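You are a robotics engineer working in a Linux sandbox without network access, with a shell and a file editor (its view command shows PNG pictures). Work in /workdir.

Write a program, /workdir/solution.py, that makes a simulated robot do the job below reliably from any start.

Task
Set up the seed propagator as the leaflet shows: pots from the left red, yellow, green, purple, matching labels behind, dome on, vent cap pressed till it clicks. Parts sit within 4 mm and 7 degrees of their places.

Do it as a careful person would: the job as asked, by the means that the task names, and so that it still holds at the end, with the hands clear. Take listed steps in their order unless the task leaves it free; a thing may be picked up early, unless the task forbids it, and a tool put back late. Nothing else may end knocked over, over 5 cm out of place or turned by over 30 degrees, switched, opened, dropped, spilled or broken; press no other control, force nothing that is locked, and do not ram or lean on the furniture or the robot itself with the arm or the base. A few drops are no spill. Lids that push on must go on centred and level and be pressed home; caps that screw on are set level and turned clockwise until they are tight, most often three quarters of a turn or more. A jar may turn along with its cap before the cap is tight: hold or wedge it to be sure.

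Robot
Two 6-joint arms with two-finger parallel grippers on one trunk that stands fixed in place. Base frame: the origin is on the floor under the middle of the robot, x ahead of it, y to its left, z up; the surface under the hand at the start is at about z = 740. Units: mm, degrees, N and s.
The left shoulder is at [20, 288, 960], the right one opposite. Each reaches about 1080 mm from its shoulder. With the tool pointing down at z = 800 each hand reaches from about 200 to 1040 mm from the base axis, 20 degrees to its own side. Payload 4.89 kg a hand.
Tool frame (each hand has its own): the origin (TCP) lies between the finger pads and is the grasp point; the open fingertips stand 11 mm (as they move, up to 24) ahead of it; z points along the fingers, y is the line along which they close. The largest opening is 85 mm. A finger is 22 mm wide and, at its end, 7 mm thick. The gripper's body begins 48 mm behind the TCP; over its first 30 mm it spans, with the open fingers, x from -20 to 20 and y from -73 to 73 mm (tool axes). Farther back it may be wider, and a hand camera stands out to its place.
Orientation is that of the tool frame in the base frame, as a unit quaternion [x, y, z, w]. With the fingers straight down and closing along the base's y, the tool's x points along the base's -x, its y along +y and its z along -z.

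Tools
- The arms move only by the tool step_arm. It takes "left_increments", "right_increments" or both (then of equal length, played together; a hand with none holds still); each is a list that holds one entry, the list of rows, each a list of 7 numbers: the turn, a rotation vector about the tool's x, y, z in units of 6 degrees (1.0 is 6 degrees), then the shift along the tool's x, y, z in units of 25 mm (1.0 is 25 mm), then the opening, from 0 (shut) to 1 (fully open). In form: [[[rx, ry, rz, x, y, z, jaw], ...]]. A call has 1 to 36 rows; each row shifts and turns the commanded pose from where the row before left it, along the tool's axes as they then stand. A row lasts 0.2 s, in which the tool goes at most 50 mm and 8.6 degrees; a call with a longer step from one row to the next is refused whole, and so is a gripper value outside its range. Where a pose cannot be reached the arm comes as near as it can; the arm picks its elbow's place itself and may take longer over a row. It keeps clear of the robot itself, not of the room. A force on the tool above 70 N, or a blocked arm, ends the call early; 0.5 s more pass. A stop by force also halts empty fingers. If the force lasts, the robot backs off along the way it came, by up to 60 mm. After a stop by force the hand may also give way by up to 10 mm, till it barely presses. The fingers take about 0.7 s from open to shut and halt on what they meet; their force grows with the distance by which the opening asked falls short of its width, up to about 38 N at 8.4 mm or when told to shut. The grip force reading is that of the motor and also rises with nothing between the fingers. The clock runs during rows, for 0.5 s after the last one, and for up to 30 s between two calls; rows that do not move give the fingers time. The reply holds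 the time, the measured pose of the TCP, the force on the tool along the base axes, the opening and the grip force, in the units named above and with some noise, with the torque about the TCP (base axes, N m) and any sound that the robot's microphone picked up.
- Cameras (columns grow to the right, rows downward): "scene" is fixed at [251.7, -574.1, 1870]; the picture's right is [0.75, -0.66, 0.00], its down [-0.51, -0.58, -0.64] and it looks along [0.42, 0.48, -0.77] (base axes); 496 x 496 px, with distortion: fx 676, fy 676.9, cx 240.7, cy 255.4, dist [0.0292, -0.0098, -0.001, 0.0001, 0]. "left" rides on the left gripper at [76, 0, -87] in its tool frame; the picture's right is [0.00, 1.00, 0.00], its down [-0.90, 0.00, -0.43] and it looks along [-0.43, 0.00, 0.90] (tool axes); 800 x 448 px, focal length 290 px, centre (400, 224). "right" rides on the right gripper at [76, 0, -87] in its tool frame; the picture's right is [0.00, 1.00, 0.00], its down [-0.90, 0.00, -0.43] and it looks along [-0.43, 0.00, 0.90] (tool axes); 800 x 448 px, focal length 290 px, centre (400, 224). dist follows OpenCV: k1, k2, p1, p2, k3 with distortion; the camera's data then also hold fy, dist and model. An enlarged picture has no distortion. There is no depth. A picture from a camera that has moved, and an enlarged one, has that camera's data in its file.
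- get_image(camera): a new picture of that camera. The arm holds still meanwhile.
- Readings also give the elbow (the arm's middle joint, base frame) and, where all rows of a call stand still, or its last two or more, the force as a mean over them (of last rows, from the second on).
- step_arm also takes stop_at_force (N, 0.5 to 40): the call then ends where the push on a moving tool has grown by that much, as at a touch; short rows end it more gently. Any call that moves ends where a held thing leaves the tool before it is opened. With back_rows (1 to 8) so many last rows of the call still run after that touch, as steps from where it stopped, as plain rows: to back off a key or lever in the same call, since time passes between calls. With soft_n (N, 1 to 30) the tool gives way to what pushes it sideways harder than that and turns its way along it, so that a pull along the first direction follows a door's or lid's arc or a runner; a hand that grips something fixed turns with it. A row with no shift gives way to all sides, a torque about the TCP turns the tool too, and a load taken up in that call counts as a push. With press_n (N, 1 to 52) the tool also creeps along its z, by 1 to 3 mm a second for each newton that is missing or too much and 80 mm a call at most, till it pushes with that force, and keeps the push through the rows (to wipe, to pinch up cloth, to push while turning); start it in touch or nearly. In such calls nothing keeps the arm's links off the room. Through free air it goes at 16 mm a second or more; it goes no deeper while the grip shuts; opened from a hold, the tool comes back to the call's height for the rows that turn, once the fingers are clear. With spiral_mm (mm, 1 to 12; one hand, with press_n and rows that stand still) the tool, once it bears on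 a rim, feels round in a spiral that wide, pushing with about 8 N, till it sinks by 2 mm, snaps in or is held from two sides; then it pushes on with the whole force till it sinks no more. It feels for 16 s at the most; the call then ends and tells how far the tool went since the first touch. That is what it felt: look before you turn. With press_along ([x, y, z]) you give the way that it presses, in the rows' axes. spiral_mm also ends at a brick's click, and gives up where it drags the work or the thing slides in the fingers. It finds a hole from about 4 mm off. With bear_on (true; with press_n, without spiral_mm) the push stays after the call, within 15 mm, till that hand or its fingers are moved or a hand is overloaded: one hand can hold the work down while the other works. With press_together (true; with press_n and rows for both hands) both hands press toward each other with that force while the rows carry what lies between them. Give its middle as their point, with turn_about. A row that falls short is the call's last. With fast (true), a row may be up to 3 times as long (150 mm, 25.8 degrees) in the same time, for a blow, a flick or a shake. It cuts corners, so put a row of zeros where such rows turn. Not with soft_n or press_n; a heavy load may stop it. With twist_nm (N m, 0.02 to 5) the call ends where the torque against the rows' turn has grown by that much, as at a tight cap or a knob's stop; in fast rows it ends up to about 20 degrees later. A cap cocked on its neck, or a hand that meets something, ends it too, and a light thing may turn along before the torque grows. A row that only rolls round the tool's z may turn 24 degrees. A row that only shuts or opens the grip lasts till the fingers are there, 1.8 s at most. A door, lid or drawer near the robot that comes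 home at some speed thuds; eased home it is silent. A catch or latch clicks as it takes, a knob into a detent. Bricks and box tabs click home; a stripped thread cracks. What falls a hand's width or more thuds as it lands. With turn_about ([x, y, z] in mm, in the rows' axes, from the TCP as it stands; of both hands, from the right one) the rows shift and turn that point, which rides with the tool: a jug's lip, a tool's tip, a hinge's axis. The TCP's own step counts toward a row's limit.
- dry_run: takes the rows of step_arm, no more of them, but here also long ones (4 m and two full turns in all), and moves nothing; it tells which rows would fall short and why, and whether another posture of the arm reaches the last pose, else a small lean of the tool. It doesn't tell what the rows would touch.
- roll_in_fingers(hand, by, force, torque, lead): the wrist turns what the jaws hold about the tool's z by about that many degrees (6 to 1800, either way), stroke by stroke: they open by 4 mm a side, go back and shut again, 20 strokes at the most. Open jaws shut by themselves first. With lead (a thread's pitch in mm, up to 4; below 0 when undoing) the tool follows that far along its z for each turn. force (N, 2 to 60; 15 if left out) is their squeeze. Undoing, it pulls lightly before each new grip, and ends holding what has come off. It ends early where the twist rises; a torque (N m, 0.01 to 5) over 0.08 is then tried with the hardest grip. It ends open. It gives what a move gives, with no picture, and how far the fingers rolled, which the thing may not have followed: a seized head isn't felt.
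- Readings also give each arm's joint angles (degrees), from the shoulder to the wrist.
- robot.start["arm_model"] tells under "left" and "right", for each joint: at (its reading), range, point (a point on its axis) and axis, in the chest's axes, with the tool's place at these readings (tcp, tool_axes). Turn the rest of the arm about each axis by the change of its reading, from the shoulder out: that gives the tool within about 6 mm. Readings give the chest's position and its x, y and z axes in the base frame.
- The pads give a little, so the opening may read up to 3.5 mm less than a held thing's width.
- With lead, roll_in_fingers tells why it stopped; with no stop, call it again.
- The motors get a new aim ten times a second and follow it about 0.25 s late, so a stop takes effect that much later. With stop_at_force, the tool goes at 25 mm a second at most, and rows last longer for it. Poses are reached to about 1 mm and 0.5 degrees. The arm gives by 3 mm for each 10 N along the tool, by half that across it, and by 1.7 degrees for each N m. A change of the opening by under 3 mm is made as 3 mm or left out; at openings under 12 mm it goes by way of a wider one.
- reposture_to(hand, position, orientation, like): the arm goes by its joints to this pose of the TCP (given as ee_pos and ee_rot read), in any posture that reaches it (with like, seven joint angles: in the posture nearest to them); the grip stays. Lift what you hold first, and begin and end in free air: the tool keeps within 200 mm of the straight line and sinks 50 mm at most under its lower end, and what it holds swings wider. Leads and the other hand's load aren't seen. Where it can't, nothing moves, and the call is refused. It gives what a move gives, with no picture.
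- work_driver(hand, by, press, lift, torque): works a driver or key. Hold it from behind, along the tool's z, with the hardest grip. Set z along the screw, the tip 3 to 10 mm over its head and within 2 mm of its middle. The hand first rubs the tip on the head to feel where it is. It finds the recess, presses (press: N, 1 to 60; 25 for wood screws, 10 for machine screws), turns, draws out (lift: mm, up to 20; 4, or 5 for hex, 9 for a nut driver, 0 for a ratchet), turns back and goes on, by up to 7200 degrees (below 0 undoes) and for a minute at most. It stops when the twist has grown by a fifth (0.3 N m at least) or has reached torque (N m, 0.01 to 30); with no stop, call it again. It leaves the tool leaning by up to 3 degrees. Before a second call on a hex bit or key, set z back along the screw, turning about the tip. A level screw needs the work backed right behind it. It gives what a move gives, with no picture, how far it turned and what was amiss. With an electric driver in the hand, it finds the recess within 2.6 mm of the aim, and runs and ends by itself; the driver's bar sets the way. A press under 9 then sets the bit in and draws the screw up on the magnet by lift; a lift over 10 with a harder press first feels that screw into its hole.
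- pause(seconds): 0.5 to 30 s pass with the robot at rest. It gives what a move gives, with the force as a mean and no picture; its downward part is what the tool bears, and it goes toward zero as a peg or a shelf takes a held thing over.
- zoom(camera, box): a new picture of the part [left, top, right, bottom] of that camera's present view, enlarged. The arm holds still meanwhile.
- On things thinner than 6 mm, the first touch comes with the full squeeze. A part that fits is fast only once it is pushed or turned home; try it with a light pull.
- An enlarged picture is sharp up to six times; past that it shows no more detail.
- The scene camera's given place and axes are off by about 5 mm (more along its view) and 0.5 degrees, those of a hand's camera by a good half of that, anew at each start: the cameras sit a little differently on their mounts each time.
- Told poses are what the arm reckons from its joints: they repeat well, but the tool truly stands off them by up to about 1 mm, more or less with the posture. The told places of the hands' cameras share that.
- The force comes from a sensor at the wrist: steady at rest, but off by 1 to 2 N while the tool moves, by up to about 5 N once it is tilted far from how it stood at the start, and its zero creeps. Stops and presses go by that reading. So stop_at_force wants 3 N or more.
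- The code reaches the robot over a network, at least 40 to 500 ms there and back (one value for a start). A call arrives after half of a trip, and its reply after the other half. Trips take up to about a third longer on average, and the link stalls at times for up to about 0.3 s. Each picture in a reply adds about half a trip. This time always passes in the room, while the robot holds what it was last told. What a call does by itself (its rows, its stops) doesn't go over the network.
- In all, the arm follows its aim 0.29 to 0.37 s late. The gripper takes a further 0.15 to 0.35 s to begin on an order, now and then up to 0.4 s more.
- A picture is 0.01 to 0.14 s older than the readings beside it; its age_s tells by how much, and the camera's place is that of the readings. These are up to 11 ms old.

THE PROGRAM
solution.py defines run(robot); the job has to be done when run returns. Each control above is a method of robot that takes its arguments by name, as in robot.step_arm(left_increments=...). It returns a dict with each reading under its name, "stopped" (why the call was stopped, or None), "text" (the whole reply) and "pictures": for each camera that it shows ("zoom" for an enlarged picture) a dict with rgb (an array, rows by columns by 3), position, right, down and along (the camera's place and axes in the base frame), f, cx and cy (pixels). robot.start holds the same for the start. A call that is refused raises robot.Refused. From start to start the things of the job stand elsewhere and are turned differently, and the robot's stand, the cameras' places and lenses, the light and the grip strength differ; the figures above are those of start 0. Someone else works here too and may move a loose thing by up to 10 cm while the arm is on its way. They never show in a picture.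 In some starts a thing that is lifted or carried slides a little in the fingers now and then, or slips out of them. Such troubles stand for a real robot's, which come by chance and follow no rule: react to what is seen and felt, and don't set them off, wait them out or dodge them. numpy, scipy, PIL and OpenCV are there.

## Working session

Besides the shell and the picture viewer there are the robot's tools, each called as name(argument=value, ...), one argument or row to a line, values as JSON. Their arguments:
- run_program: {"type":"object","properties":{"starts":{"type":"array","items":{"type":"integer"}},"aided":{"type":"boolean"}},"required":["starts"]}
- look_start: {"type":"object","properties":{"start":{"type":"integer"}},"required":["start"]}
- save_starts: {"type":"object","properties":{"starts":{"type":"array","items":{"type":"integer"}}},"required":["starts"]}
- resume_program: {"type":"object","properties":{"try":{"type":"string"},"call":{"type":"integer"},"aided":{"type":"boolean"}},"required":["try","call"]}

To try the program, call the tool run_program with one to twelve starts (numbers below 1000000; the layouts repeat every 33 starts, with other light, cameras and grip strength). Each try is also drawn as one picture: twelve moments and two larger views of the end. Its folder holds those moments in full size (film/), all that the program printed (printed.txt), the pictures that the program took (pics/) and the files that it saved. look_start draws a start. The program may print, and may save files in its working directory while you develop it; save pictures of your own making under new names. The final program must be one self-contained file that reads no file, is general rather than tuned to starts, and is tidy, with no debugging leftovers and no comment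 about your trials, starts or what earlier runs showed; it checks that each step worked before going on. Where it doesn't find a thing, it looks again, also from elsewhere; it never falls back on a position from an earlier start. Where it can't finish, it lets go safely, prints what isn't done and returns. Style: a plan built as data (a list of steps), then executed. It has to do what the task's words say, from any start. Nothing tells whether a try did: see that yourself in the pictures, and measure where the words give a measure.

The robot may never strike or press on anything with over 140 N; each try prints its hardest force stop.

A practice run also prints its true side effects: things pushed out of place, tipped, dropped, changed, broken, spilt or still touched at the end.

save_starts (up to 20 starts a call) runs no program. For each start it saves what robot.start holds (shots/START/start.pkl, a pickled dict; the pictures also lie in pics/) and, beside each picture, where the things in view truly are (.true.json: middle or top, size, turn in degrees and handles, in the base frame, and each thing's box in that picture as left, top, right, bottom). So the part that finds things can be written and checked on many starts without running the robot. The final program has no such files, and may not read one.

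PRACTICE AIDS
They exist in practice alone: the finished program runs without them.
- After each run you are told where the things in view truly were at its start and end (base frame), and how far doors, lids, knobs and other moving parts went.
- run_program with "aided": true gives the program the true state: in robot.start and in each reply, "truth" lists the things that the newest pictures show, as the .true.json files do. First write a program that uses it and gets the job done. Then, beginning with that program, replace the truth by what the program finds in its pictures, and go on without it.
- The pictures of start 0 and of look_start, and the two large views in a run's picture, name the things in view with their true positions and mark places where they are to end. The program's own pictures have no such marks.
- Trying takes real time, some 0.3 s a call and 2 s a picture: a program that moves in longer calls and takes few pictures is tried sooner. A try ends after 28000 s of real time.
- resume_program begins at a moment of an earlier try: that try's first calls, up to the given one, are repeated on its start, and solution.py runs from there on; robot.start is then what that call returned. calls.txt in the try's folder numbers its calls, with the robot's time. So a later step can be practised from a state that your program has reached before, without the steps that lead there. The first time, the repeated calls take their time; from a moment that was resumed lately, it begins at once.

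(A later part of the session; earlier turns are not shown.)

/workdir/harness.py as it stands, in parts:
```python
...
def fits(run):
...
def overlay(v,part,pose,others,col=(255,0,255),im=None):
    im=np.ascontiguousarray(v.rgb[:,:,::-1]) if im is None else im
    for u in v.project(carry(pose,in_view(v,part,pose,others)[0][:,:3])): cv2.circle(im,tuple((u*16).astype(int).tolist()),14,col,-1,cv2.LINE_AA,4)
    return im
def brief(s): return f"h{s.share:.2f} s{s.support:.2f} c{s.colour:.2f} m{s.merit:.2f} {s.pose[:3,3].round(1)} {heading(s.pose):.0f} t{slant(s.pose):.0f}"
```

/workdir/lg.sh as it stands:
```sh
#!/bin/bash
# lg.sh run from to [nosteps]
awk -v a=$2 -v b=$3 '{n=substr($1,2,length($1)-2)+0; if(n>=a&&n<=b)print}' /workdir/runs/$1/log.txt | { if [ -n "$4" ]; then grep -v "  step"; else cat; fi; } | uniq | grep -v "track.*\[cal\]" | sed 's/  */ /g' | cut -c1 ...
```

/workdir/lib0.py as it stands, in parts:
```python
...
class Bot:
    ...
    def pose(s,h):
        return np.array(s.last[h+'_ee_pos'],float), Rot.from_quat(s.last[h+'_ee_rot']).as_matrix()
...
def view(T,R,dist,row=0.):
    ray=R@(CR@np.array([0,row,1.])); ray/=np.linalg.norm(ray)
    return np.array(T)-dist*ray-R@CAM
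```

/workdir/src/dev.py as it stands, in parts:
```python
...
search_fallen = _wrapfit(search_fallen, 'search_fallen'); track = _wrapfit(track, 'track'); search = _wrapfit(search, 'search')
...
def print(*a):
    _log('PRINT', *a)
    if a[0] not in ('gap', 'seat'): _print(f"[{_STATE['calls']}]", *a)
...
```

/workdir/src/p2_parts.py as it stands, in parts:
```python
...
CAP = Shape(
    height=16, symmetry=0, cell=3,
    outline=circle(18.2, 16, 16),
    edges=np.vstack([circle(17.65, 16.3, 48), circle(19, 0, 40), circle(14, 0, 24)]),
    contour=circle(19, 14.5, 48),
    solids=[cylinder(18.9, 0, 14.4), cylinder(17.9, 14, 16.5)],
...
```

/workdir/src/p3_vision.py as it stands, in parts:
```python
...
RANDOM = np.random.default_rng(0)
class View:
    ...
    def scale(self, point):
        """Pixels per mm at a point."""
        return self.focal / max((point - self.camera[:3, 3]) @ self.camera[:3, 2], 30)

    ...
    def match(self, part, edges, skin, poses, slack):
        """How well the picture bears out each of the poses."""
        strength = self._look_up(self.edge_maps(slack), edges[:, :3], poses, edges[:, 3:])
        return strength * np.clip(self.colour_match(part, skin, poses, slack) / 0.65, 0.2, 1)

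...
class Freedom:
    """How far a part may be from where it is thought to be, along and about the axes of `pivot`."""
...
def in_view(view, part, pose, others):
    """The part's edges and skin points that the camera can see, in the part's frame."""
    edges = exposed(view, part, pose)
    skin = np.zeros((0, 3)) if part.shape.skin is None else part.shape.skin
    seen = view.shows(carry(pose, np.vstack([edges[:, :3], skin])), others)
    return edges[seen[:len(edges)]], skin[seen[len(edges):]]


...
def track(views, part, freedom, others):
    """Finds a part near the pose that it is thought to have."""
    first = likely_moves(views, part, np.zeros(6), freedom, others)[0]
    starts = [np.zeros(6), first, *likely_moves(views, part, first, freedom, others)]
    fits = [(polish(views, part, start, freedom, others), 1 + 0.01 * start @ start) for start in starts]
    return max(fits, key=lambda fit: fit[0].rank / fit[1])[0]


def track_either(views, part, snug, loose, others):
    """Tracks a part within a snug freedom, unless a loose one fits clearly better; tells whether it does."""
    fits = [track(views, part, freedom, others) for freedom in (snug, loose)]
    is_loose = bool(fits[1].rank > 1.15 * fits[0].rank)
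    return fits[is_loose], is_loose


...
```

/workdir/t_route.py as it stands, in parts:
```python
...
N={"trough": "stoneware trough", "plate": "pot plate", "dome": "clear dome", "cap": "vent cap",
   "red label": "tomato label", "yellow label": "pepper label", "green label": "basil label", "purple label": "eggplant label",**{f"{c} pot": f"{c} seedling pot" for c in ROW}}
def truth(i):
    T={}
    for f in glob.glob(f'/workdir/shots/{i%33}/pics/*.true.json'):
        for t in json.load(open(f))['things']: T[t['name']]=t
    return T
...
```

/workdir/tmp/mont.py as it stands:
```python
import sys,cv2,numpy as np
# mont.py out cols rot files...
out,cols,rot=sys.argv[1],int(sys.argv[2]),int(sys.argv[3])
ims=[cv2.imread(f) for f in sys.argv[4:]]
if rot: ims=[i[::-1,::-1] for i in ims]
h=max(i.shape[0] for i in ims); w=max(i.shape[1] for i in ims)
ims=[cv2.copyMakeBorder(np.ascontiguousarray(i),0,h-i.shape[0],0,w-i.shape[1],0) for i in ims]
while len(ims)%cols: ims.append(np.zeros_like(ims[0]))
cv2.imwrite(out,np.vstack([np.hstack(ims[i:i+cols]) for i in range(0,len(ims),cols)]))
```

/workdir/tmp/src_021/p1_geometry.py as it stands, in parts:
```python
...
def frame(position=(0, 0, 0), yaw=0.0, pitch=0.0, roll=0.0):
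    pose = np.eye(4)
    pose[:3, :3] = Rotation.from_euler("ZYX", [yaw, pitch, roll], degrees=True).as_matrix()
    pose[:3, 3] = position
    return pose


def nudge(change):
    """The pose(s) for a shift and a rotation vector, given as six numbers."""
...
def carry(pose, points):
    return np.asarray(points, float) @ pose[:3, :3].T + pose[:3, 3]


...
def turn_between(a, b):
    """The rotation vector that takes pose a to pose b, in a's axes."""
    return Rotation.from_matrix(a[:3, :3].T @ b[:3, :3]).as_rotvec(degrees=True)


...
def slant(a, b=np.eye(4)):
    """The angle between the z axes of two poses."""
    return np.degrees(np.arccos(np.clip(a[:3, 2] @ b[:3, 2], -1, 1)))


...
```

View /workdir/tmp/m.png

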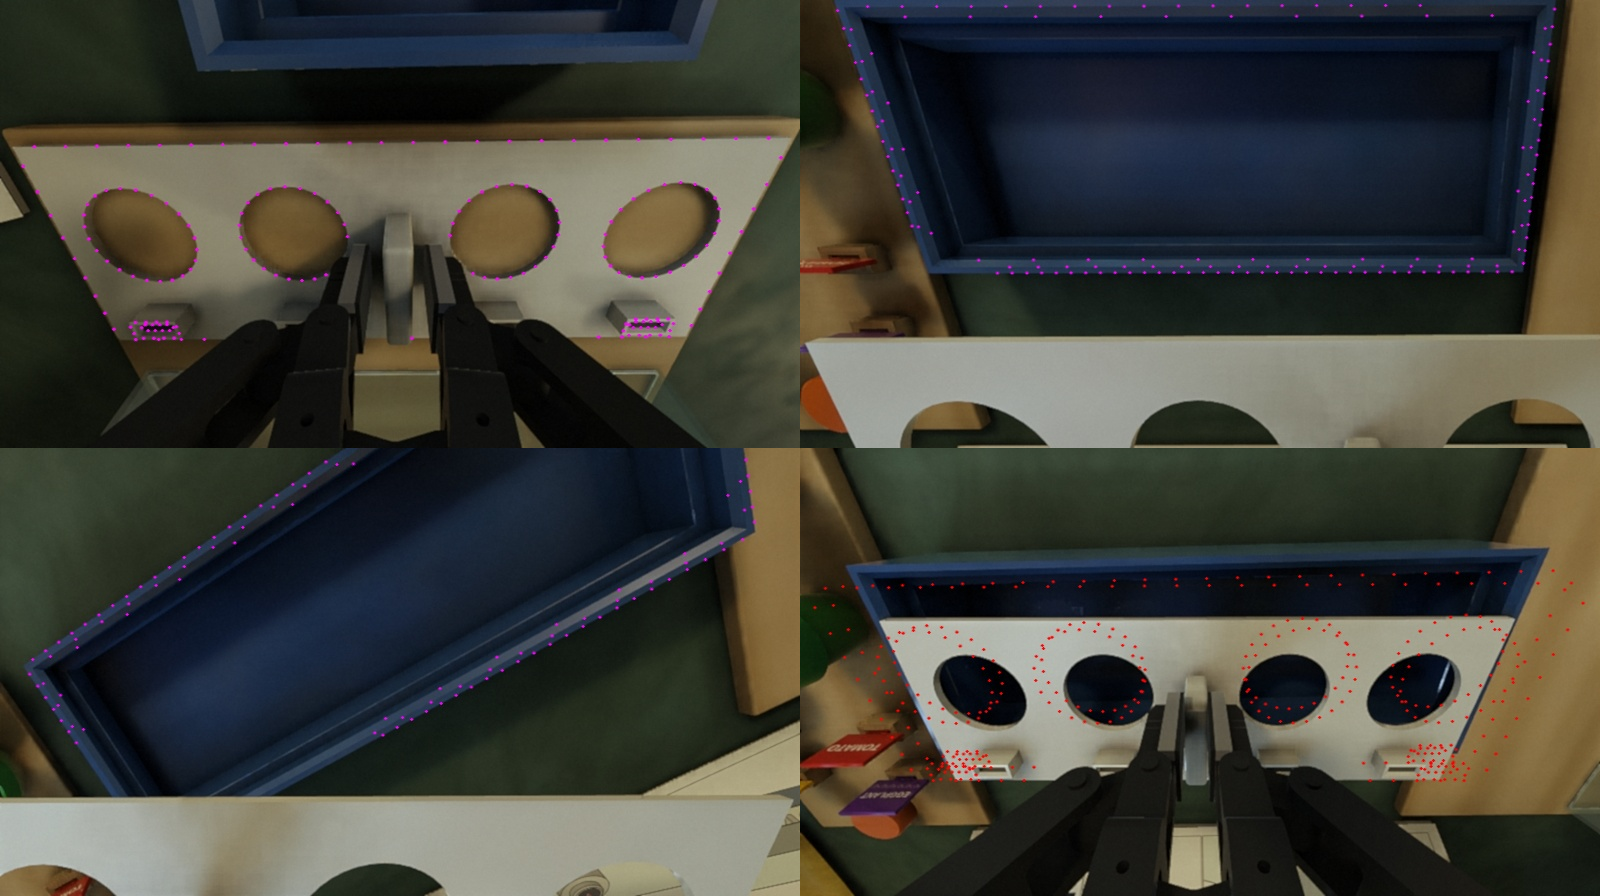

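```bash
cd /workdir && cat > t_117.py <<'EOF'
from harness import *
for f,views,part,others in fits('023_start117'):
    if f['name']=='plate' and f['held'] and f['call'] in (55,61) and f['arg'][1][2]>2:
        v=views(); piv=f['arg'][0]
        for sp in ((1,.5,4,1,7,.5),(4,.5,8,1,12,.5),(8,1,12,2,15,2)):
            t0=time.time(); s=track(v,part,Freedom(piv,np.array(sp)),others); d=inv(piv)@s.pose@inv(part.pose)@piv
            print(f['call'],sp,brief(s),d[:3,3].round(1),turn_between(np.eye(4),d).round(1),round(time.time()-t0,1))
        s=search_fallen(v,part,part.middle,others,40); d=inv(piv)@s.pose@inv(part.pose)@piv
        print('fallen',brief(s),d[:3,3].round(1),turn_between(np.eye(4),d).round(1))
EOF
python3 t_117.py
```

```text
55 (1, 0.5, 4, 1, 7, 0.5) h0.77 s0.23 c1.00 m0.21 [803.7 140.6 804.8] -90 t7 [ 2.4 -0.2  8.4] [ 0.  -6.6  0.1] 0.2
55 (4, 0.5, 8, 1, 12, 0.5) h0.69 s0.23 c1.00 m0.32 [820.1 140.  809.5] -91 t20 [-10.   -0.1   4.8] [  1.8 -20.3   0.7] 0.2
55 (8, 1, 12, 2, 15, 2) h0.71 s0.86 c1.00 m0.77 [823.  140.4 792.5] -90 t1 [-19.1  -0.1  20.6] [0.4 0.7 0.6] 0.2
fallen h0.96 s0.85 c1.00 m0.79 [764.7 142.5 779.2] -92 t82 [22.1  1.2 48.7] [ 3.1 81.8  4.2]
61 (1, 0.5, 4, 1, 7, 0.5) h0.77 s0.23 c1.00 m0.21 [801.9 139.8 804.1] -90 t3 [ 1.6 -0.1  8.7] [-0.1  3.1 -0.4] 0.4
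61 (4, 0.5, 8, 1, 12, 0.5) h0.69 s0.31 c1.00 m0.37 [820.8 139.5 807.8] -91 t23 [-9.6  0.1  6.4] [  0.1 -22.9   0.7] 0.2
61 (8, 1, 12, 2, 15, 2) h0.70 s0.87 c1.00 m0.77 [823.3 139.8 792.3] -91 t0 [-19.1   0.4  20.4] [0.1 0.9 0.7] 0.3
fallen h0.69 s0.97 c1.00 m0.83 [772.2 155.2 757.6] -96 t81 [15.1 14.1 69.7] [ 9.6 81.2 15.2]
```

```bash
cd /workdir && cat > t_117.py <<'EOF'
from harness import *
ims=[]
for f,views,part,others in fits('023_start117'):
    if f['name']=='plate' and f['held'] and f['call'] in (55,109) and f['arg'][1][2]>2:
        v=views(); piv=f['arg'][0]
        best=max((track(v,part,Freedom(piv,np.array((8,1,12,2,15,2))),others) for _ in range(5)),key=lambda s:s.rank)
        d=inv(piv)@best.pose@inv(part.pose)@piv
        print(f['call'],brief(best),d[:3,3].round(1),turn_between(np.eye(4),d).round(1), v[0].focal, v[0].centre)
        ims.append(overlay(v[0],part,best.pose,others))
    if f['call']==50: print(views()[0].focal, views()[0].centre)
cv2.imwrite('tmp/m.png',cv2.resize(np.vstack(ims),None,fx=1.5,fy=1.5))
EOF
python3 t_117.py; ./lg.sh 023_start117 108 115; ls runs/023_start117/film
```

```text
304.4 [398.5 212.5]
304.4 [398.5 212.5]
55 h0.71 s0.86 c1.00 m0.77 [823.  140.4 792.5] -90 t1 [-19.1  -0.1  20.6] [0.4 0.8 0.6] 304.4 [396.9 212.5]
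109 h0.73 s0.93 c1.00 m0.74 [821.4 139.8 794.1] -91 t3 [-18.5   0.2  22. ] [-0.1  3.7  0.8] 304.4 [396.9 212.5]
[108] step left 9 [803.5, 140.1, 849.3] F [1.5, -1.6, 3.0] w 9.9 t 239.2 
[109] track plate no h0.77 s0.11 c1.00 m0.10 [803.9 139.8 815.7] -89.8 t0.5 
[109] track plate no h0.77 s0.24 c1.00 m0.17 [802.2 139.6 808.4] -90.2 t4.0 
[109] PRINT Trying to set the plate into the trough: the plate doesn't show in the fingers.
[109] route plate 1 [-0. -0. 33.] left w 10 slant 0 rel 0 yaw 0 turn 0 0s
[109] route plate 2 [-0. -0. 33.] left w 10 slant 0 rel 0 yaw 45 turn 0 0s
[109] route plate 1 [-0. -0. 33.] left w 10 slant 0 rel 0 yaw -45 turn 0 0s
[109] route plate 4 [-0. -0. 33.] left w 10 slant 0 rel 0 yaw 90 turn 0 0s
[109] route plate 3 [-0. -0. 33.] left w 10 slant 0 rel 0 yaw -90 turn 0 0s
[110] step left 16 [598.7, 240.6, 799.9] F [0.0, -0.2, -0.3] w 9.9 t 244.8 
[111] step left 18 {'stop_at_force': 6.0} [598.5, 240.3, 799.0] F [0.1, -1.1, 0.6] w 9.9 t 246.2 stopped in row 3 (left hand): TOUCH 
[112] step left 1 [598.6, 240.3, 799.0] F [0.7, -0.5, -0.5] w 16.5 t 247.7 
[113] step left 10 [598.2, 240.3, 858.7] F [0.1, -0.7, -0.2] w 16.5 t 250.5 
[114] step left 9 [450.6, 349.6, 1000.0] F [0.4, -0.4, -0.5] w 85.2 t 253.2 
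[114] PRINT Not done: set the plate into the trough; set the red pot in; set the yellow pot in; set the green pot in; set the purple pot in; stick the red label in; stick the yellow label in
00_0s.png
01_16s.png
02_36s.png
03_55s.png
04_67s.png
05_110s.png
06_132s.png
07_158s.png
08_178s.png
09_198s.png
10_239s.png
11_253s.png
```

View /workdir/tmp/m.png

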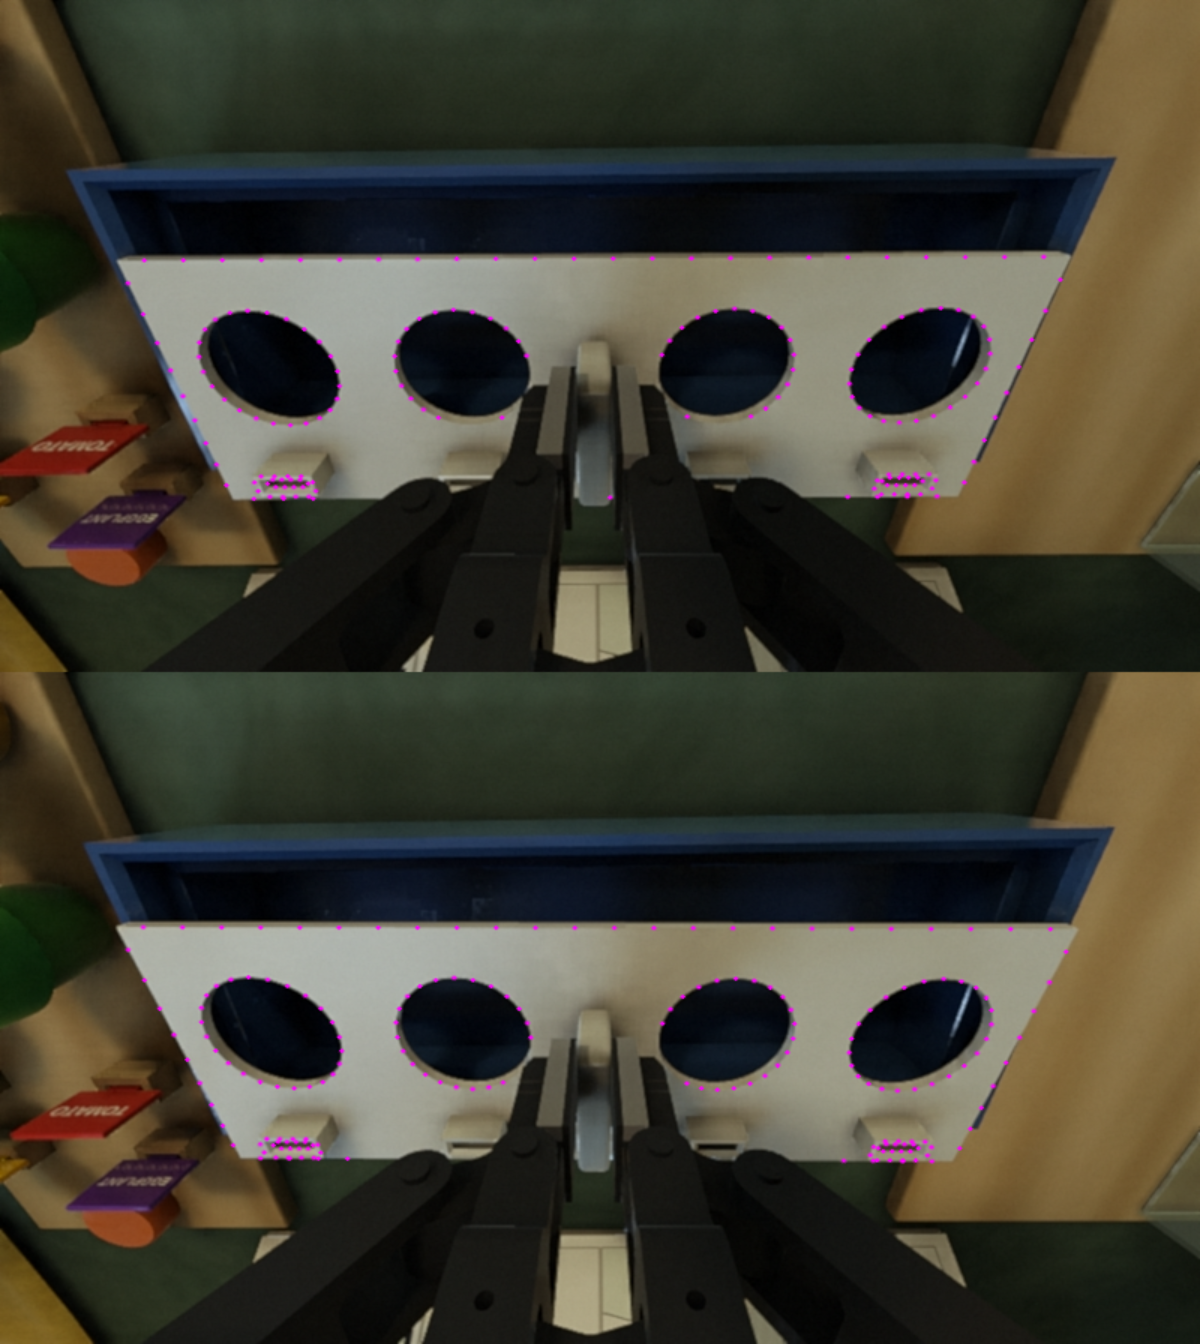

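```bash
cd /workdir && grep -c "show in the fingers" runs/*/printed.txt | grep -v ":0"; grep -h "show in the fingers" runs/0{1,2}*/printed.txt | sed 's/.*: //' | sort | uniq -c; cat t_slide.py | head -40; ls runs | tr '\n' ' '
```

```text
runs/010_start31/printed.txt:4
runs/022_start106/printed.txt:3
runs/023_start117/printed.txt:10
      3 the dome doesn't show in the fingers.
     10 the plate doesn't show in the fingers.
      4 the red label doesn't show in the fingers.
from harness import *
import os
# true pose of held parts in the tool frame, per grasp
for r in sorted(os.listdir('runs')):
    if not r[:3] in ('015','016','017','019'): continue
    try: rec,F=pickle.load(open(f'runs/{r}/rec.pkl','rb'))
    except Exception as e: continue
    last=None; seen=set()
    for f in F:
        if f['kind']!='track' or not f.get('truth') or 'centre' not in f['truth'] or f['name']=='propagator': continue
        c=f['call']
        if (c,f['name']) in seen: continue
        seen.add((c,f['name']))
        side=rec[c][1]['camera']; q=next(rec[k][2] for k in range(c,-1,-1) if side+'_ee_pos' in rec[k][2])
        T=frame(q[side+'_ee_pos']); T[:3,:3]=Rotation.from_quat(q[side+'_ee_rot']).as_matrix()
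        loc=carry(inv(T),f['truth']['centre'])
        if f.get('held') and last and last[0]==f['name']:
            d=loc-last[1]; dt=f['truth']['tilt']-last[2]
            if abs(d[0])>2 or abs(d[2])>2 or abs(dt)>2.5: print(r,c,f['name'],'d',d.round(1),'tilt',last[2],f['truth']['tilt'],'lean',round(180-slant(T)))
        last=(f['name'],loc,f['truth']['tilt'])
003_start31 004_start31 005_start0 005_start14 005_start15 005_start17 005_start2 005_start22 005_start23 005_start25 005_start31 005_start7 006_start22 007_start31 008_start31 009_start31 010_start31 011_start31 012_start32 013_start31 014_start31 014_start32 015_start0 015_start14 015_start16 015_start2 015_start23 015_start7 016_start31 017_start1 017_start10 017_start11 017_start12 017_start13 017_start3 017_start4 017_start5 017_start6 017_start7 017_start8 017_start9 018_start34 018_start36 018_start40 018_start41 018_start42 018_start45 019_start10 019_start11 019_start16 019_start7 020_start34 020_start36 020_start41 020_start42 021_start34 021_start36 021_start40 021_start41 021_start42 021_start45 022_start100 022_start101 022_start102 022_start103 022_start104 022_start105 022_start106 022_start107 022_start108 022_start109 022_start110 022_start111 023_start101 023_start102 023_start103 023_start104 023_start106 023_start110 023_start112 023_start113 023_start114 023_start115 023_start116 023_start117 
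```

```bash
cd /workdir && cat > t_slip.py <<'EOF'
from harness import *
rng=np.random.default_rng(int(sys.argv[1]))
def search_grid(view,part,pivot,others):
    slips = RANDOM.uniform((-30, 0, -5, 0, -40, 0), (30, 0, 30, 0, 40, 0), (12000, 6))
    poses = pivot @ nudge(slips) @ inv(pivot) @ part.pose
    edges,skin=in_view(view,part,part.pose,others)
    merits = view.match(part, edges[::2], skin, poses, round(1.5*view.scale(part.middle)))
    guesses = [replace(part, pose=pose) for pose in poses[np.argsort(-merits)[:5]]]
    return max((track([view], g, Freedom(g.pose@inv(part.pose)@pivot,np.array((2.5,.5,2.5,1,4,part.shape.grip.spin))), others) for g in guesses), key=lambda s:s.rank)
def search_multi(view,part,pivot,others):
    fits=[]
    for x,z in product((-14,0,14),(6,20)):
        g=replace(part,pose=pivot@frame((x,0,z))@inv(pivot)@part.pose)
        fits.append(track([view],g,Freedom(pivot,np.array((6,.5,6,1,14,part.shape.grip.spin))),others))
    return max(fits,key=lambda s:s.rank)
from collections import defaultdict
R=defaultdict(list)
for run in sys.argv[2:]:
  seen=set()
  for f,views,part,others in fits(run):
    if f['kind']=='track' and f['held'] and f['arg'][1][2]==4 and f['sure'] and f['name'] not in seen:
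        seen.add(f['name']); v=views(); piv=f['arg'][0]; true=f['got']
        for k in range(2):
            small=part.shape.radius<50
            sl=np.array([rng.uniform(-1,1)*(10 if small else 20),0,rng.uniform(3,12 if part.shape is CAP else 20),0,rng.uniform(-25,25),0])
            g=replace(part,pose=piv@inv(nudge(sl))@inv(piv)@true); spin=part.shape.grip.spin
            still, slid = (Freedom(piv, np.array(spread)) for spread in ((0.7, 0.5, 0.7, 0.5, 1, min(spin, 1)), (1, 0.5, 4, 1, 7, spin)))
            out=[]
            for fn in (lambda:track_either(v,g,still,slid,others)[0],lambda:search_grid(v[0],g,piv,others),lambda:search_multi(v[0],g,piv,others)):
                t0=time.time(); s=fn(); e=max(norm(carry(s.pose,part.shape.centre)-carry(true,part.shape.centre)),slant(s.pose,true)/3)
                out.append(('ok' if e<2 else 'FALSE') if s.is_sure else 'none')
                if out[-1]=='FALSE': print(run,f['name'],len(out),sl[::2].round(),brief(s),round(e,1),round(s.rank,2))
            R[f['name'].split()[-1]].append(out)
for k,v in R.items():
    print(k,[dict(Counter(c)) for c in zip(*v)])
EOF
(python3 t_slip.py 1 023_start101 023_start102 023_start103 023_start104 > tmp/r1.txt & python3 t_slip.py 2 023_start106 023_start112 023_start113 023_start115 > tmp/r2.txt; wait); grep -v "^0" tmp/r1.txt tmp/r2.txt; grep -h "^0" tmp/r1.txt tmp/r2.txt | cut -c10-150 | head -60
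```

```text
tmp/r1.txt:plate [{'none': 7, 'ok': 1}, {'ok': 8}, {'ok': 8}]
tmp/r1.txt:pot [{'none': 26, 'ok': 4, 'FALSE': 2}, {'ok': 32}, {'ok': 32}]
tmp/r1.txt:label [{'ok': 2, 'FALSE': 23, 'none': 7}, {'ok': 19, 'FALSE': 13}, {'ok': 25, 'FALSE': 7}]
tmp/r1.txt:dome [{'none': 6, 'ok': 2}, {'ok': 8}, {'ok': 8}]
tmp/r1.txt:cap [{'ok': 4, 'FALSE': 1, 'none': 3}, {'ok': 8}, {'ok': 7, 'FALSE': 1}]
tmp/r2.txt:plate [{'none': 6, 'ok': 2}, {'ok': 8}, {'ok': 8}]
tmp/r2.txt:pot [{'FALSE': 3, 'none': 24, 'ok': 5}, {'ok': 30, 'none': 2}, {'ok': 32}]
tmp/r2.txt:label [{'none': 8, 'ok': 3, 'FALSE': 21}, {'ok': 23, 'FALSE': 9}, {'ok': 26, 'FALSE': 6}]
tmp/r2.txt:dome [{'none': 6, 'ok': 2}, {'ok': 8}, {'ok': 8}]
tmp/r2.txt:cap [{'ok': 3, 'none': 3, 'FALSE': 2}, {'ok': 8}, {'ok': 8}]
101 red label 1 [ 6. 13. 21.] h0.71 s0.80 c0.93 m0.60 [843.9 350.1 834.5] -91 t25 11.4 0.41
101 yellow label 1 [-9. 12. -2.] h0.86 s0.61 c0.97 m0.51 [826.2 283.2 850.5] -90 t9 11.0 0.29
101 yellow label 2 [-9. 12. -2.] h0.79 s0.89 c0.98 m0.76 [830.4 283.5 844.4] -91 t1 2.2 0.6
101 yellow label 1 [-9. 14. 18.] h0.84 s0.73 c0.97 m0.49 [828.  283.3 850. ] -90 t12 10.1 0.33
101 yellow label 3 [-9. 14. 18.] h0.79 s0.89 c0.98 m0.76 [830.5 283.5 844.4] -91 t1 2.0 0.6
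101 green label 1 [ 2.  7. 17.] h0.85 s0.56 c0.69 m0.46 [841.8 193.  849.3] -91 t21 7.2 0.24
101 green label 2 [ 2.  7. 17.] h0.81 s0.79 c0.99 m0.67 [835.8 194.  837.4] -90 t4 6.2 0.48
101 green label 1 [ 0. 12. 13.] h0.81 s0.57 c0.68 m0.48 [839.6 193.3 852.1] -91 t22 9.0 0.25
101 purple label 1 [-7. 17.  9.] h0.86 s0.66 c0.94 m0.51 [827.4 127.6 851. ] -91 t7 11.8 0.31
101 purple label 2 [-7. 17.  9.] h0.82 s0.80 c1.00 m0.69 [835.7 128.2 837.9] -91 t3 5.4 0.5
101 purple label 1 [ 6.  6. 15.] h0.82 s0.80 c1.00 m0.66 [836.2 128.4 837.3] -91 t4 6.3 0.48
101 cap 1 [  4.  11. -11.] h0.84 s0.57 c1.00 m0.56 [806.2 239.7 895.1] 20 t1 3.2 0.29
102 green pot 1 [-7.  9. -9.] h0.91 s0.56 c0.96 m0.49 [790.9  94.4 826.3] 70 t3 5.1 0.26
102 red label 1 [-8. 14. -6.] h0.88 s0.66 c1.00 m0.52 [830.6 253.4 832.2] -89 t8 11.2 0.32
102 red label 2 [-8. 14. -6.] h0.82 s0.81 c1.00 m0.73 [838.5 252.8 820.8] -89 t4 4.7 0.54
102 red label 2 [ 5. 14. -3.] h0.82 s0.81 c1.00 m0.73 [838.5 252.8 820.9] -89 t4 4.6 0.54
102 yellow label 1 [ -3.  12. -15.] h0.76 s0.68 c0.99 m0.58 [832.2 187.2 844.3] -90 t1 3.0 0.34
102 yellow label 2 [ -3.  12. -15.] h0.80 s0.85 c0.99 m0.68 [827.3 187.1 844.5] -90 t21 6.7 0.52
102 green label 1 [ 10.   7. -12.] h0.81 s0.65 c1.00 m0.58 [839.5  94.3 836.2] -89 t8 10.1 0.34
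102 green label 1 [-9.  7. 13.] h0.72 s0.67 c0.98 m0.55 [827.3  93.7 847.8] -89 t5 9.6 0.31
102 green label 2 [-9.  7. 13.] h0.79 s0.76 c1.00 m0.60 [837.8  94.2 837.8] -89 t6 7.2 0.41
102 purple label 1 [ 4.  5. -6.] h0.75 s0.84 c1.00 m0.69 [835.1  27.8 838.7] -89 t3 5.2 0.5
102 purple label 3 [ 4.  5. -6.] h0.78 s0.91 c1.00 m0.66 [834.4  27.7 842.5] -89 t6 2.3 0.53
102 purple label 1 [-2. 14. -2.] h0.70 s0.86 c0.94 m0.67 [829.5  27.7 845.7] -90 t2 4.1 0.48
102 purple label 2 [-2. 14. -2.] h0.78 s0.77 c1.00 m0.63 [836.1  27.9 837.3] -89 t4 7.0 0.43
102 purple label 3 [-2. 14. -2.] h0.78 s0.93 c0.97 m0.65 [833.5  27.6 843.8] -90 t7 2.5 0.53
103 red label 1 [ 3. 15.  1.] h0.51 s0.53 c0.80 m0.41 [835.9 249.4 838.5] -91 t9 15.0 0.16
103 red label 3 [ 3. 15.  1.] h0.81 s0.78 c1.00 m0.76 [834.4 249.6 825.1] -90 t1 2.5 0.53
103 red label 1 [-4. 10. 22.] h0.79 s0.79 c1.00 m0.64 [835.7 249.7 826.8] -90 t9 4.3 0.45
103 red label 2 [-4. 10. 22.] h0.78 s0.79 c1.00 m0.69 [839.3 250.2 819.5] -90 t5 6.0 0.48
103 green label 1 [ -2.  12. -24.] h0.78 s0.62 c0.98 m0.43 [831.2  96.3 845. ] -88 t3 3.4 0.23
103 purple label 1 [  5.  11. -15.] h0.81 s0.74 c0.95 m0.65 [836.   29.8 840.2] -89 t4 5.0 0.43
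103 purple label 3 [  5.  11. -15.] h0.77 s0.94 c0.96 m0.76 [834.5  29.7 842. ] -88 t2 2.3 0.62
103 purple label 1 [  8.   3. -10.] h0.81 s0.69 c0.96 m0.62 [837.7  29.9 838.4] -88 t6 7.8 0.39
103 purple label 3 [  8.   3. -10.] h0.78 s0.94 c0.95 m0.76 [834.4  29.7 842. ] -88 t2 2.2 0.63
104 purple pot 1 [  4.   8. -18.] h0.88 s0.51 c0.67 m0.37 [796.1 129.2 820.7] -20 t1 2.5 0.18
104 red label 1 [ -9.   6. -15.] h0.74 s0.69 c0.75 m0.50 [819.2 351.2 827.2] -90 t21 11.5 0.29
104 red label 2 [ -9.   6. -15.] h0.75 s0.84 c1.00 m0.71 [839.2 351.2 816.1] -90 t4 7.3 0.51
104 red label 3 [ -9.   6. -15.] h0.75 s0.84 c1.00 m0.70 [839.1 351.2 816.1] -90 t4 7.3 0.51
104 red label 1 [ 1. 11. 23.] h0.83 s0.69 c0.80 m0.63 [845.7 349.6 834.9] -90 t25 11.9 0.4
104 red label 2 [ 1. 11. 23.] h0.75 s0.84 c1.00 m0.71 [839.4 351.2 815.7] -90 t4 7.8 0.51
104 green label 2 [ -8.   9. -20.] h0.73 s0.90 c1.00 m0.76 [833.6 194.6 841.4] -90 t7 2.2 0.59
104 green label 1 [  2.   7. -12.] h0.74 s0.74 c0.97 m0.56 [828.8 194.6 843.8] -90 t19 4.5 0.36
104 purple label 1 [-4.  5. 12.] h0.78 s0.75 c0.96 m0.58 [833.7 128.5 846.2] -90 t9 5.1 0.38
104 purple label 2 [-4.  5. 12.] h0.76 s0.82 c1.00 m0.65 [837.4 128.6 838.2] -90 t4 5.5 0.46
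104 purple label 1 [  3.  13. -23.] h0.49 s0.51 c0.64 m0.37 [835.6 128.4 855.4] -90 t7 13.5 0.13
104 cap 3 [  8.   6. -24.] h0.95 s0.66 c0.91 m0.42 [790.9 239.6 892.4] 12 t38 12.5 0.28
106 red pot 1 [ -6.   4. -11.] h0.87 s0.53 c0.92 m0.49 [834.6 147.9 815. ] -140 t4 6.4 0.24
106 purple pot 1 [  4.   5. -20.] h0.91 s0.57 c0.44 m0.25 [841.3 -72.1 823.1] -50 t2 2.1 0.13
106 green label 1 [ -3.  12. -14.] h0.78 s0.75 c1.00 m0.57 [881.1  -5.6 844.3] -91 t3 3.5 0.38
106 purple label 1 [-8.  4. 10.] h0.75 s0.70 c0.92 m0.55 [880.5 -72.2 849.9] -90 t10 8.9 0.33
106 purple label 1 [-1. 18. 17.] h0.72 s0.81 c0.73 m0.54 [888.9 -70.9 864.2] -90 t33 19.2 0.37
112 red label 1 [ -6.  10. -10.] h0.82 s0.71 c1.00 m0.61 [829.5 151.4 827.3] -90 t4 5.4 0.4
112 yellow label 1 [ 2.  8. 20.] h0.81 s0.59 c1.00 m0.49 [840.2  85.7 840.4] -90 t5 2.8 0.26
112 yellow label 2 [ 2.  8. 20.] h0.81 s0.80 c1.00 m0.72 [838.1  85.7 840.1] -90 t4 3.3 0.52
112 yellow label 1 [  9.   4. -15.] h0.79 s0.55 c1.00 m0.58 [841.4  86.  836.9] -89 t8 8.9 0.29
112 green label 1 [  1.  16. -22.] h0.55 s0.51 c0.40 m0.23 [832.1  -5.6 858.9] -90 t11 16.3 0.09
112 green label 1 [-6. 11.  8.] h0.77 s0.79 c0.96 m0.54 [831.4  -5.4 848.3] -90 t8 7.4 0.37
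112 green label 2 [-6. 11.  8.] h0.81 s0.75 c1.00 m0.65 [835.8  -5.3 839.4] -90 t3 4.1 0.44
112 purple label 1 [ 8. 18. 15.] h0.72 s0.74 c0.88 m0.42 [846.9 -71.2 853.8] -90 t26 10.6 0.27
```

```bash
cd /workdir && cat > t_slip2.py <<'EOF'
from harness import *
def search_multi(view,part,pivot,others):
    fits=[]
    for x,z in product((-14,0,14),(6,20)):
        g=replace(part,pose=pivot@frame((x,0,z))@inv(pivot)@part.pose)
        fits.append(track([view],g,Freedom(pivot,np.array((6,.5,6,1,14,part.shape.grip.spin))),others))
    return max(fits,key=lambda s:s.rank)
from collections import defaultdict
R=defaultdict(list)
for run in sys.argv[1:]:
  for f,views,part,others in fits(run):
    if f['kind']=='track' and f['held'] and f['arg'][1][2]==4 and f['sure']:
        v=views(); piv=f['arg'][0]; spin=part.shape.grip.spin
        still, slid = (Freedom(piv, np.array(spread)) for spread in ((0.7, 0.5, 0.7, 0.5, 1, min(spin, 1)), (1, 0.5, 4, 1, 7, spin)))
        a,l=track_either(v,part,still,slid,others); t0=time.time(); s=search_multi(v[0],part,piv,others)
        e=max(norm(carry(s.pose,part.shape.centre)-carry(a.pose,part.shape.centre)),slant(s.pose,a.pose)/3)
        R[f['name'].split()[-1]].append((s.rank/a.rank,e,time.time()-t0,a.rank))
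        if s.rank/a.rank>1.12: print(run,f['call'],f['name'],brief(a),'|',brief(s),round(s.rank/a.rank,2),round(e,1))
for k,v in R.items():
    v=np.array(v); print(k,len(v),'ratio',np.quantile(v[:,0],[.5,.9,1]),'t',v[:,2].mean().round(1),'rank',np.quantile(v[:,3],[0,.1,.5]))
EOF
(python3 t_slip2.py 023_start10{1,2,3,4} 023_start110  022_start10{0,5,7} > tmp/r1.txt & python3 t_slip2.py 023_start106 023_start11{2,3,4,5,6} 022_start10{8,9} > tmp/r2.txt; wait); cat tmp/r1.txt tmp/r2.txt
```

```text
023_start102 189 green label h0.73 s0.77 c0.98 m0.75 [833.3  94.7 800.5] -90 t0 | h0.74 s0.94 c0.99 m0.71 [833.   94.6 800.8] -91 t1 1.15 0.4
023_start102 204 purple label h0.72 s0.81 c1.00 m0.69 [832.6  27.7 842.7] -89 t0 | h0.78 s0.93 c0.97 m0.65 [833.8  27.7 843.4] -89 t6 1.12 2.1
022_start105 130 purple pot h0.89 s0.99 c0.54 m0.51 [792.4  29.3 788.9] -20 t0 | h0.89 s1.00 c0.57 m0.58 [792.4  29.3 788.9] -20 t0 1.15 0.0
022_start105 182 green label h0.79 s0.76 c0.95 m0.70 [832.1  95.4 819.3] -89 t1 | h0.81 s0.87 c0.96 m0.72 [832.8  95.2 818.5] -89 t1 1.19 1.2
022_start105 200 purple label h0.80 s0.82 c1.00 m0.64 [832.5  29.3 819.2] -90 t0 | h0.80 s0.90 c1.00 m0.67 [832.5  29.4 818.3] -90 t2 1.14 0.9
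plate 19 ratio [1.01 1.01 1.02] t 2.0 rank [0.46 0.49 0.57]
pot 64 ratio [1.01 1.04 1.15] t 0.7 rank [0.48 0.51 0.64]
label 70 ratio [1.   1.09 1.19] t 0.6 rank [0.46 0.48 0.57]
dome 20 ratio [1.01 1.02 1.04] t 1.3 rank [0.49 0.52 0.57]
cap 16 ratio [1.   1.05 1.06] t 0.6 rank [0.61 0.63 0.64]
023_start113 213 purple label h0.79 s0.82 c1.00 m0.68 [831.9  31.7 841.2] -90 t2 | h0.81 s0.89 c1.00 m0.72 [832.7  31.8 840.2] -90 t2 1.14 1.4
023_start116 139 purple pot h0.89 s0.98 c0.56 m0.65 [793.2  26.  822.3] -20 t0 | h0.90 s0.99 c0.60 m0.73 [793.3  25.9 822.3] -21 t0 1.13 0.1
023_start116 157 red label h0.88 s0.70 c1.00 m0.72 [834.8 249.  823.1] -91 t1 | h0.81 s0.76 c1.00 m0.79 [835.5 249.  822.4] -91 t1 1.14 1.1
022_start108 161 yellow label h0.82 s0.81 c0.98 m0.73 [831.4 185.  819.5] -91 t1 | h0.75 s0.89 c0.98 m0.77 [831.6 185.  819.4] -91 t1 1.12 0.4
022_start108 197 purple label h0.87 s0.76 c1.00 m0.59 [832.4  25.5 820.6] -90 t1 | h0.78 s0.89 c1.00 m0.66 [834.4  25.3 817.5] -91 t3 1.24 4.0
plate 19 ratio [1.   1.01 1.01] t 2.0 rank [0.49 0.5  0.53]
pot 64 ratio [1.01 1.04 1.13] t 0.6 rank [0.47 0.57 0.63]
label 66 ratio [1.01 1.1  1.24] t 0.6 rank [0.42 0.48 0.58]
dome 22 ratio [1.01 1.03 1.04] t 1.5 rank [0.43 0.52 0.58]
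cap 17 ratio [1.   1.04 1.05] t 0.7 rank [0.6  0.64 0.67]
```

```bash
cd /workdir && python3 - <<'EOF'
from t_route import *
for i in (0,3,7,2,25):
    T=truth(i)
    print(i,{k:(v.get('centre') or v.get('top'),v.get('size'),v.get('tilt')) for k,v in T.items() if k not in N.values()}, T['stoneware trough']['centre'])
EOF
python3 tmp/mont.py tmp/m.png 3 0 runs/023_start117/film/07_158s.png runs/023_start117/film/08_178s.png runs/023_start117/film/11_253s.png
```

```text
0 {} [886.0, 82.0, 766.0]
3 {'dome board': ([817.0, 440.0, 746.0], [240.0, 305.0, 12.0], 0)} [802.0, 140.0, 766.0]
7 {'seedling board': ([867.0, -220.0, 753.0], [150.0, 305.0, 26.0], 0)} [852.0, 40.0, 766.0]
2 {'dome board': ([817.0, 540.0, 746.0], [240.0, 305.0, 12.0], 0), 'seedling board': ([817.0, -20.0, 753.0], [150.0, 305.0, 26.0], 0)} [802.0, 240.0, 766.0]
25 {'dome board': ([867.0, 390.0, 746.0], [240.0, 305.0, 12.0], 0)} [852.0, 90.0, 766.0]
```

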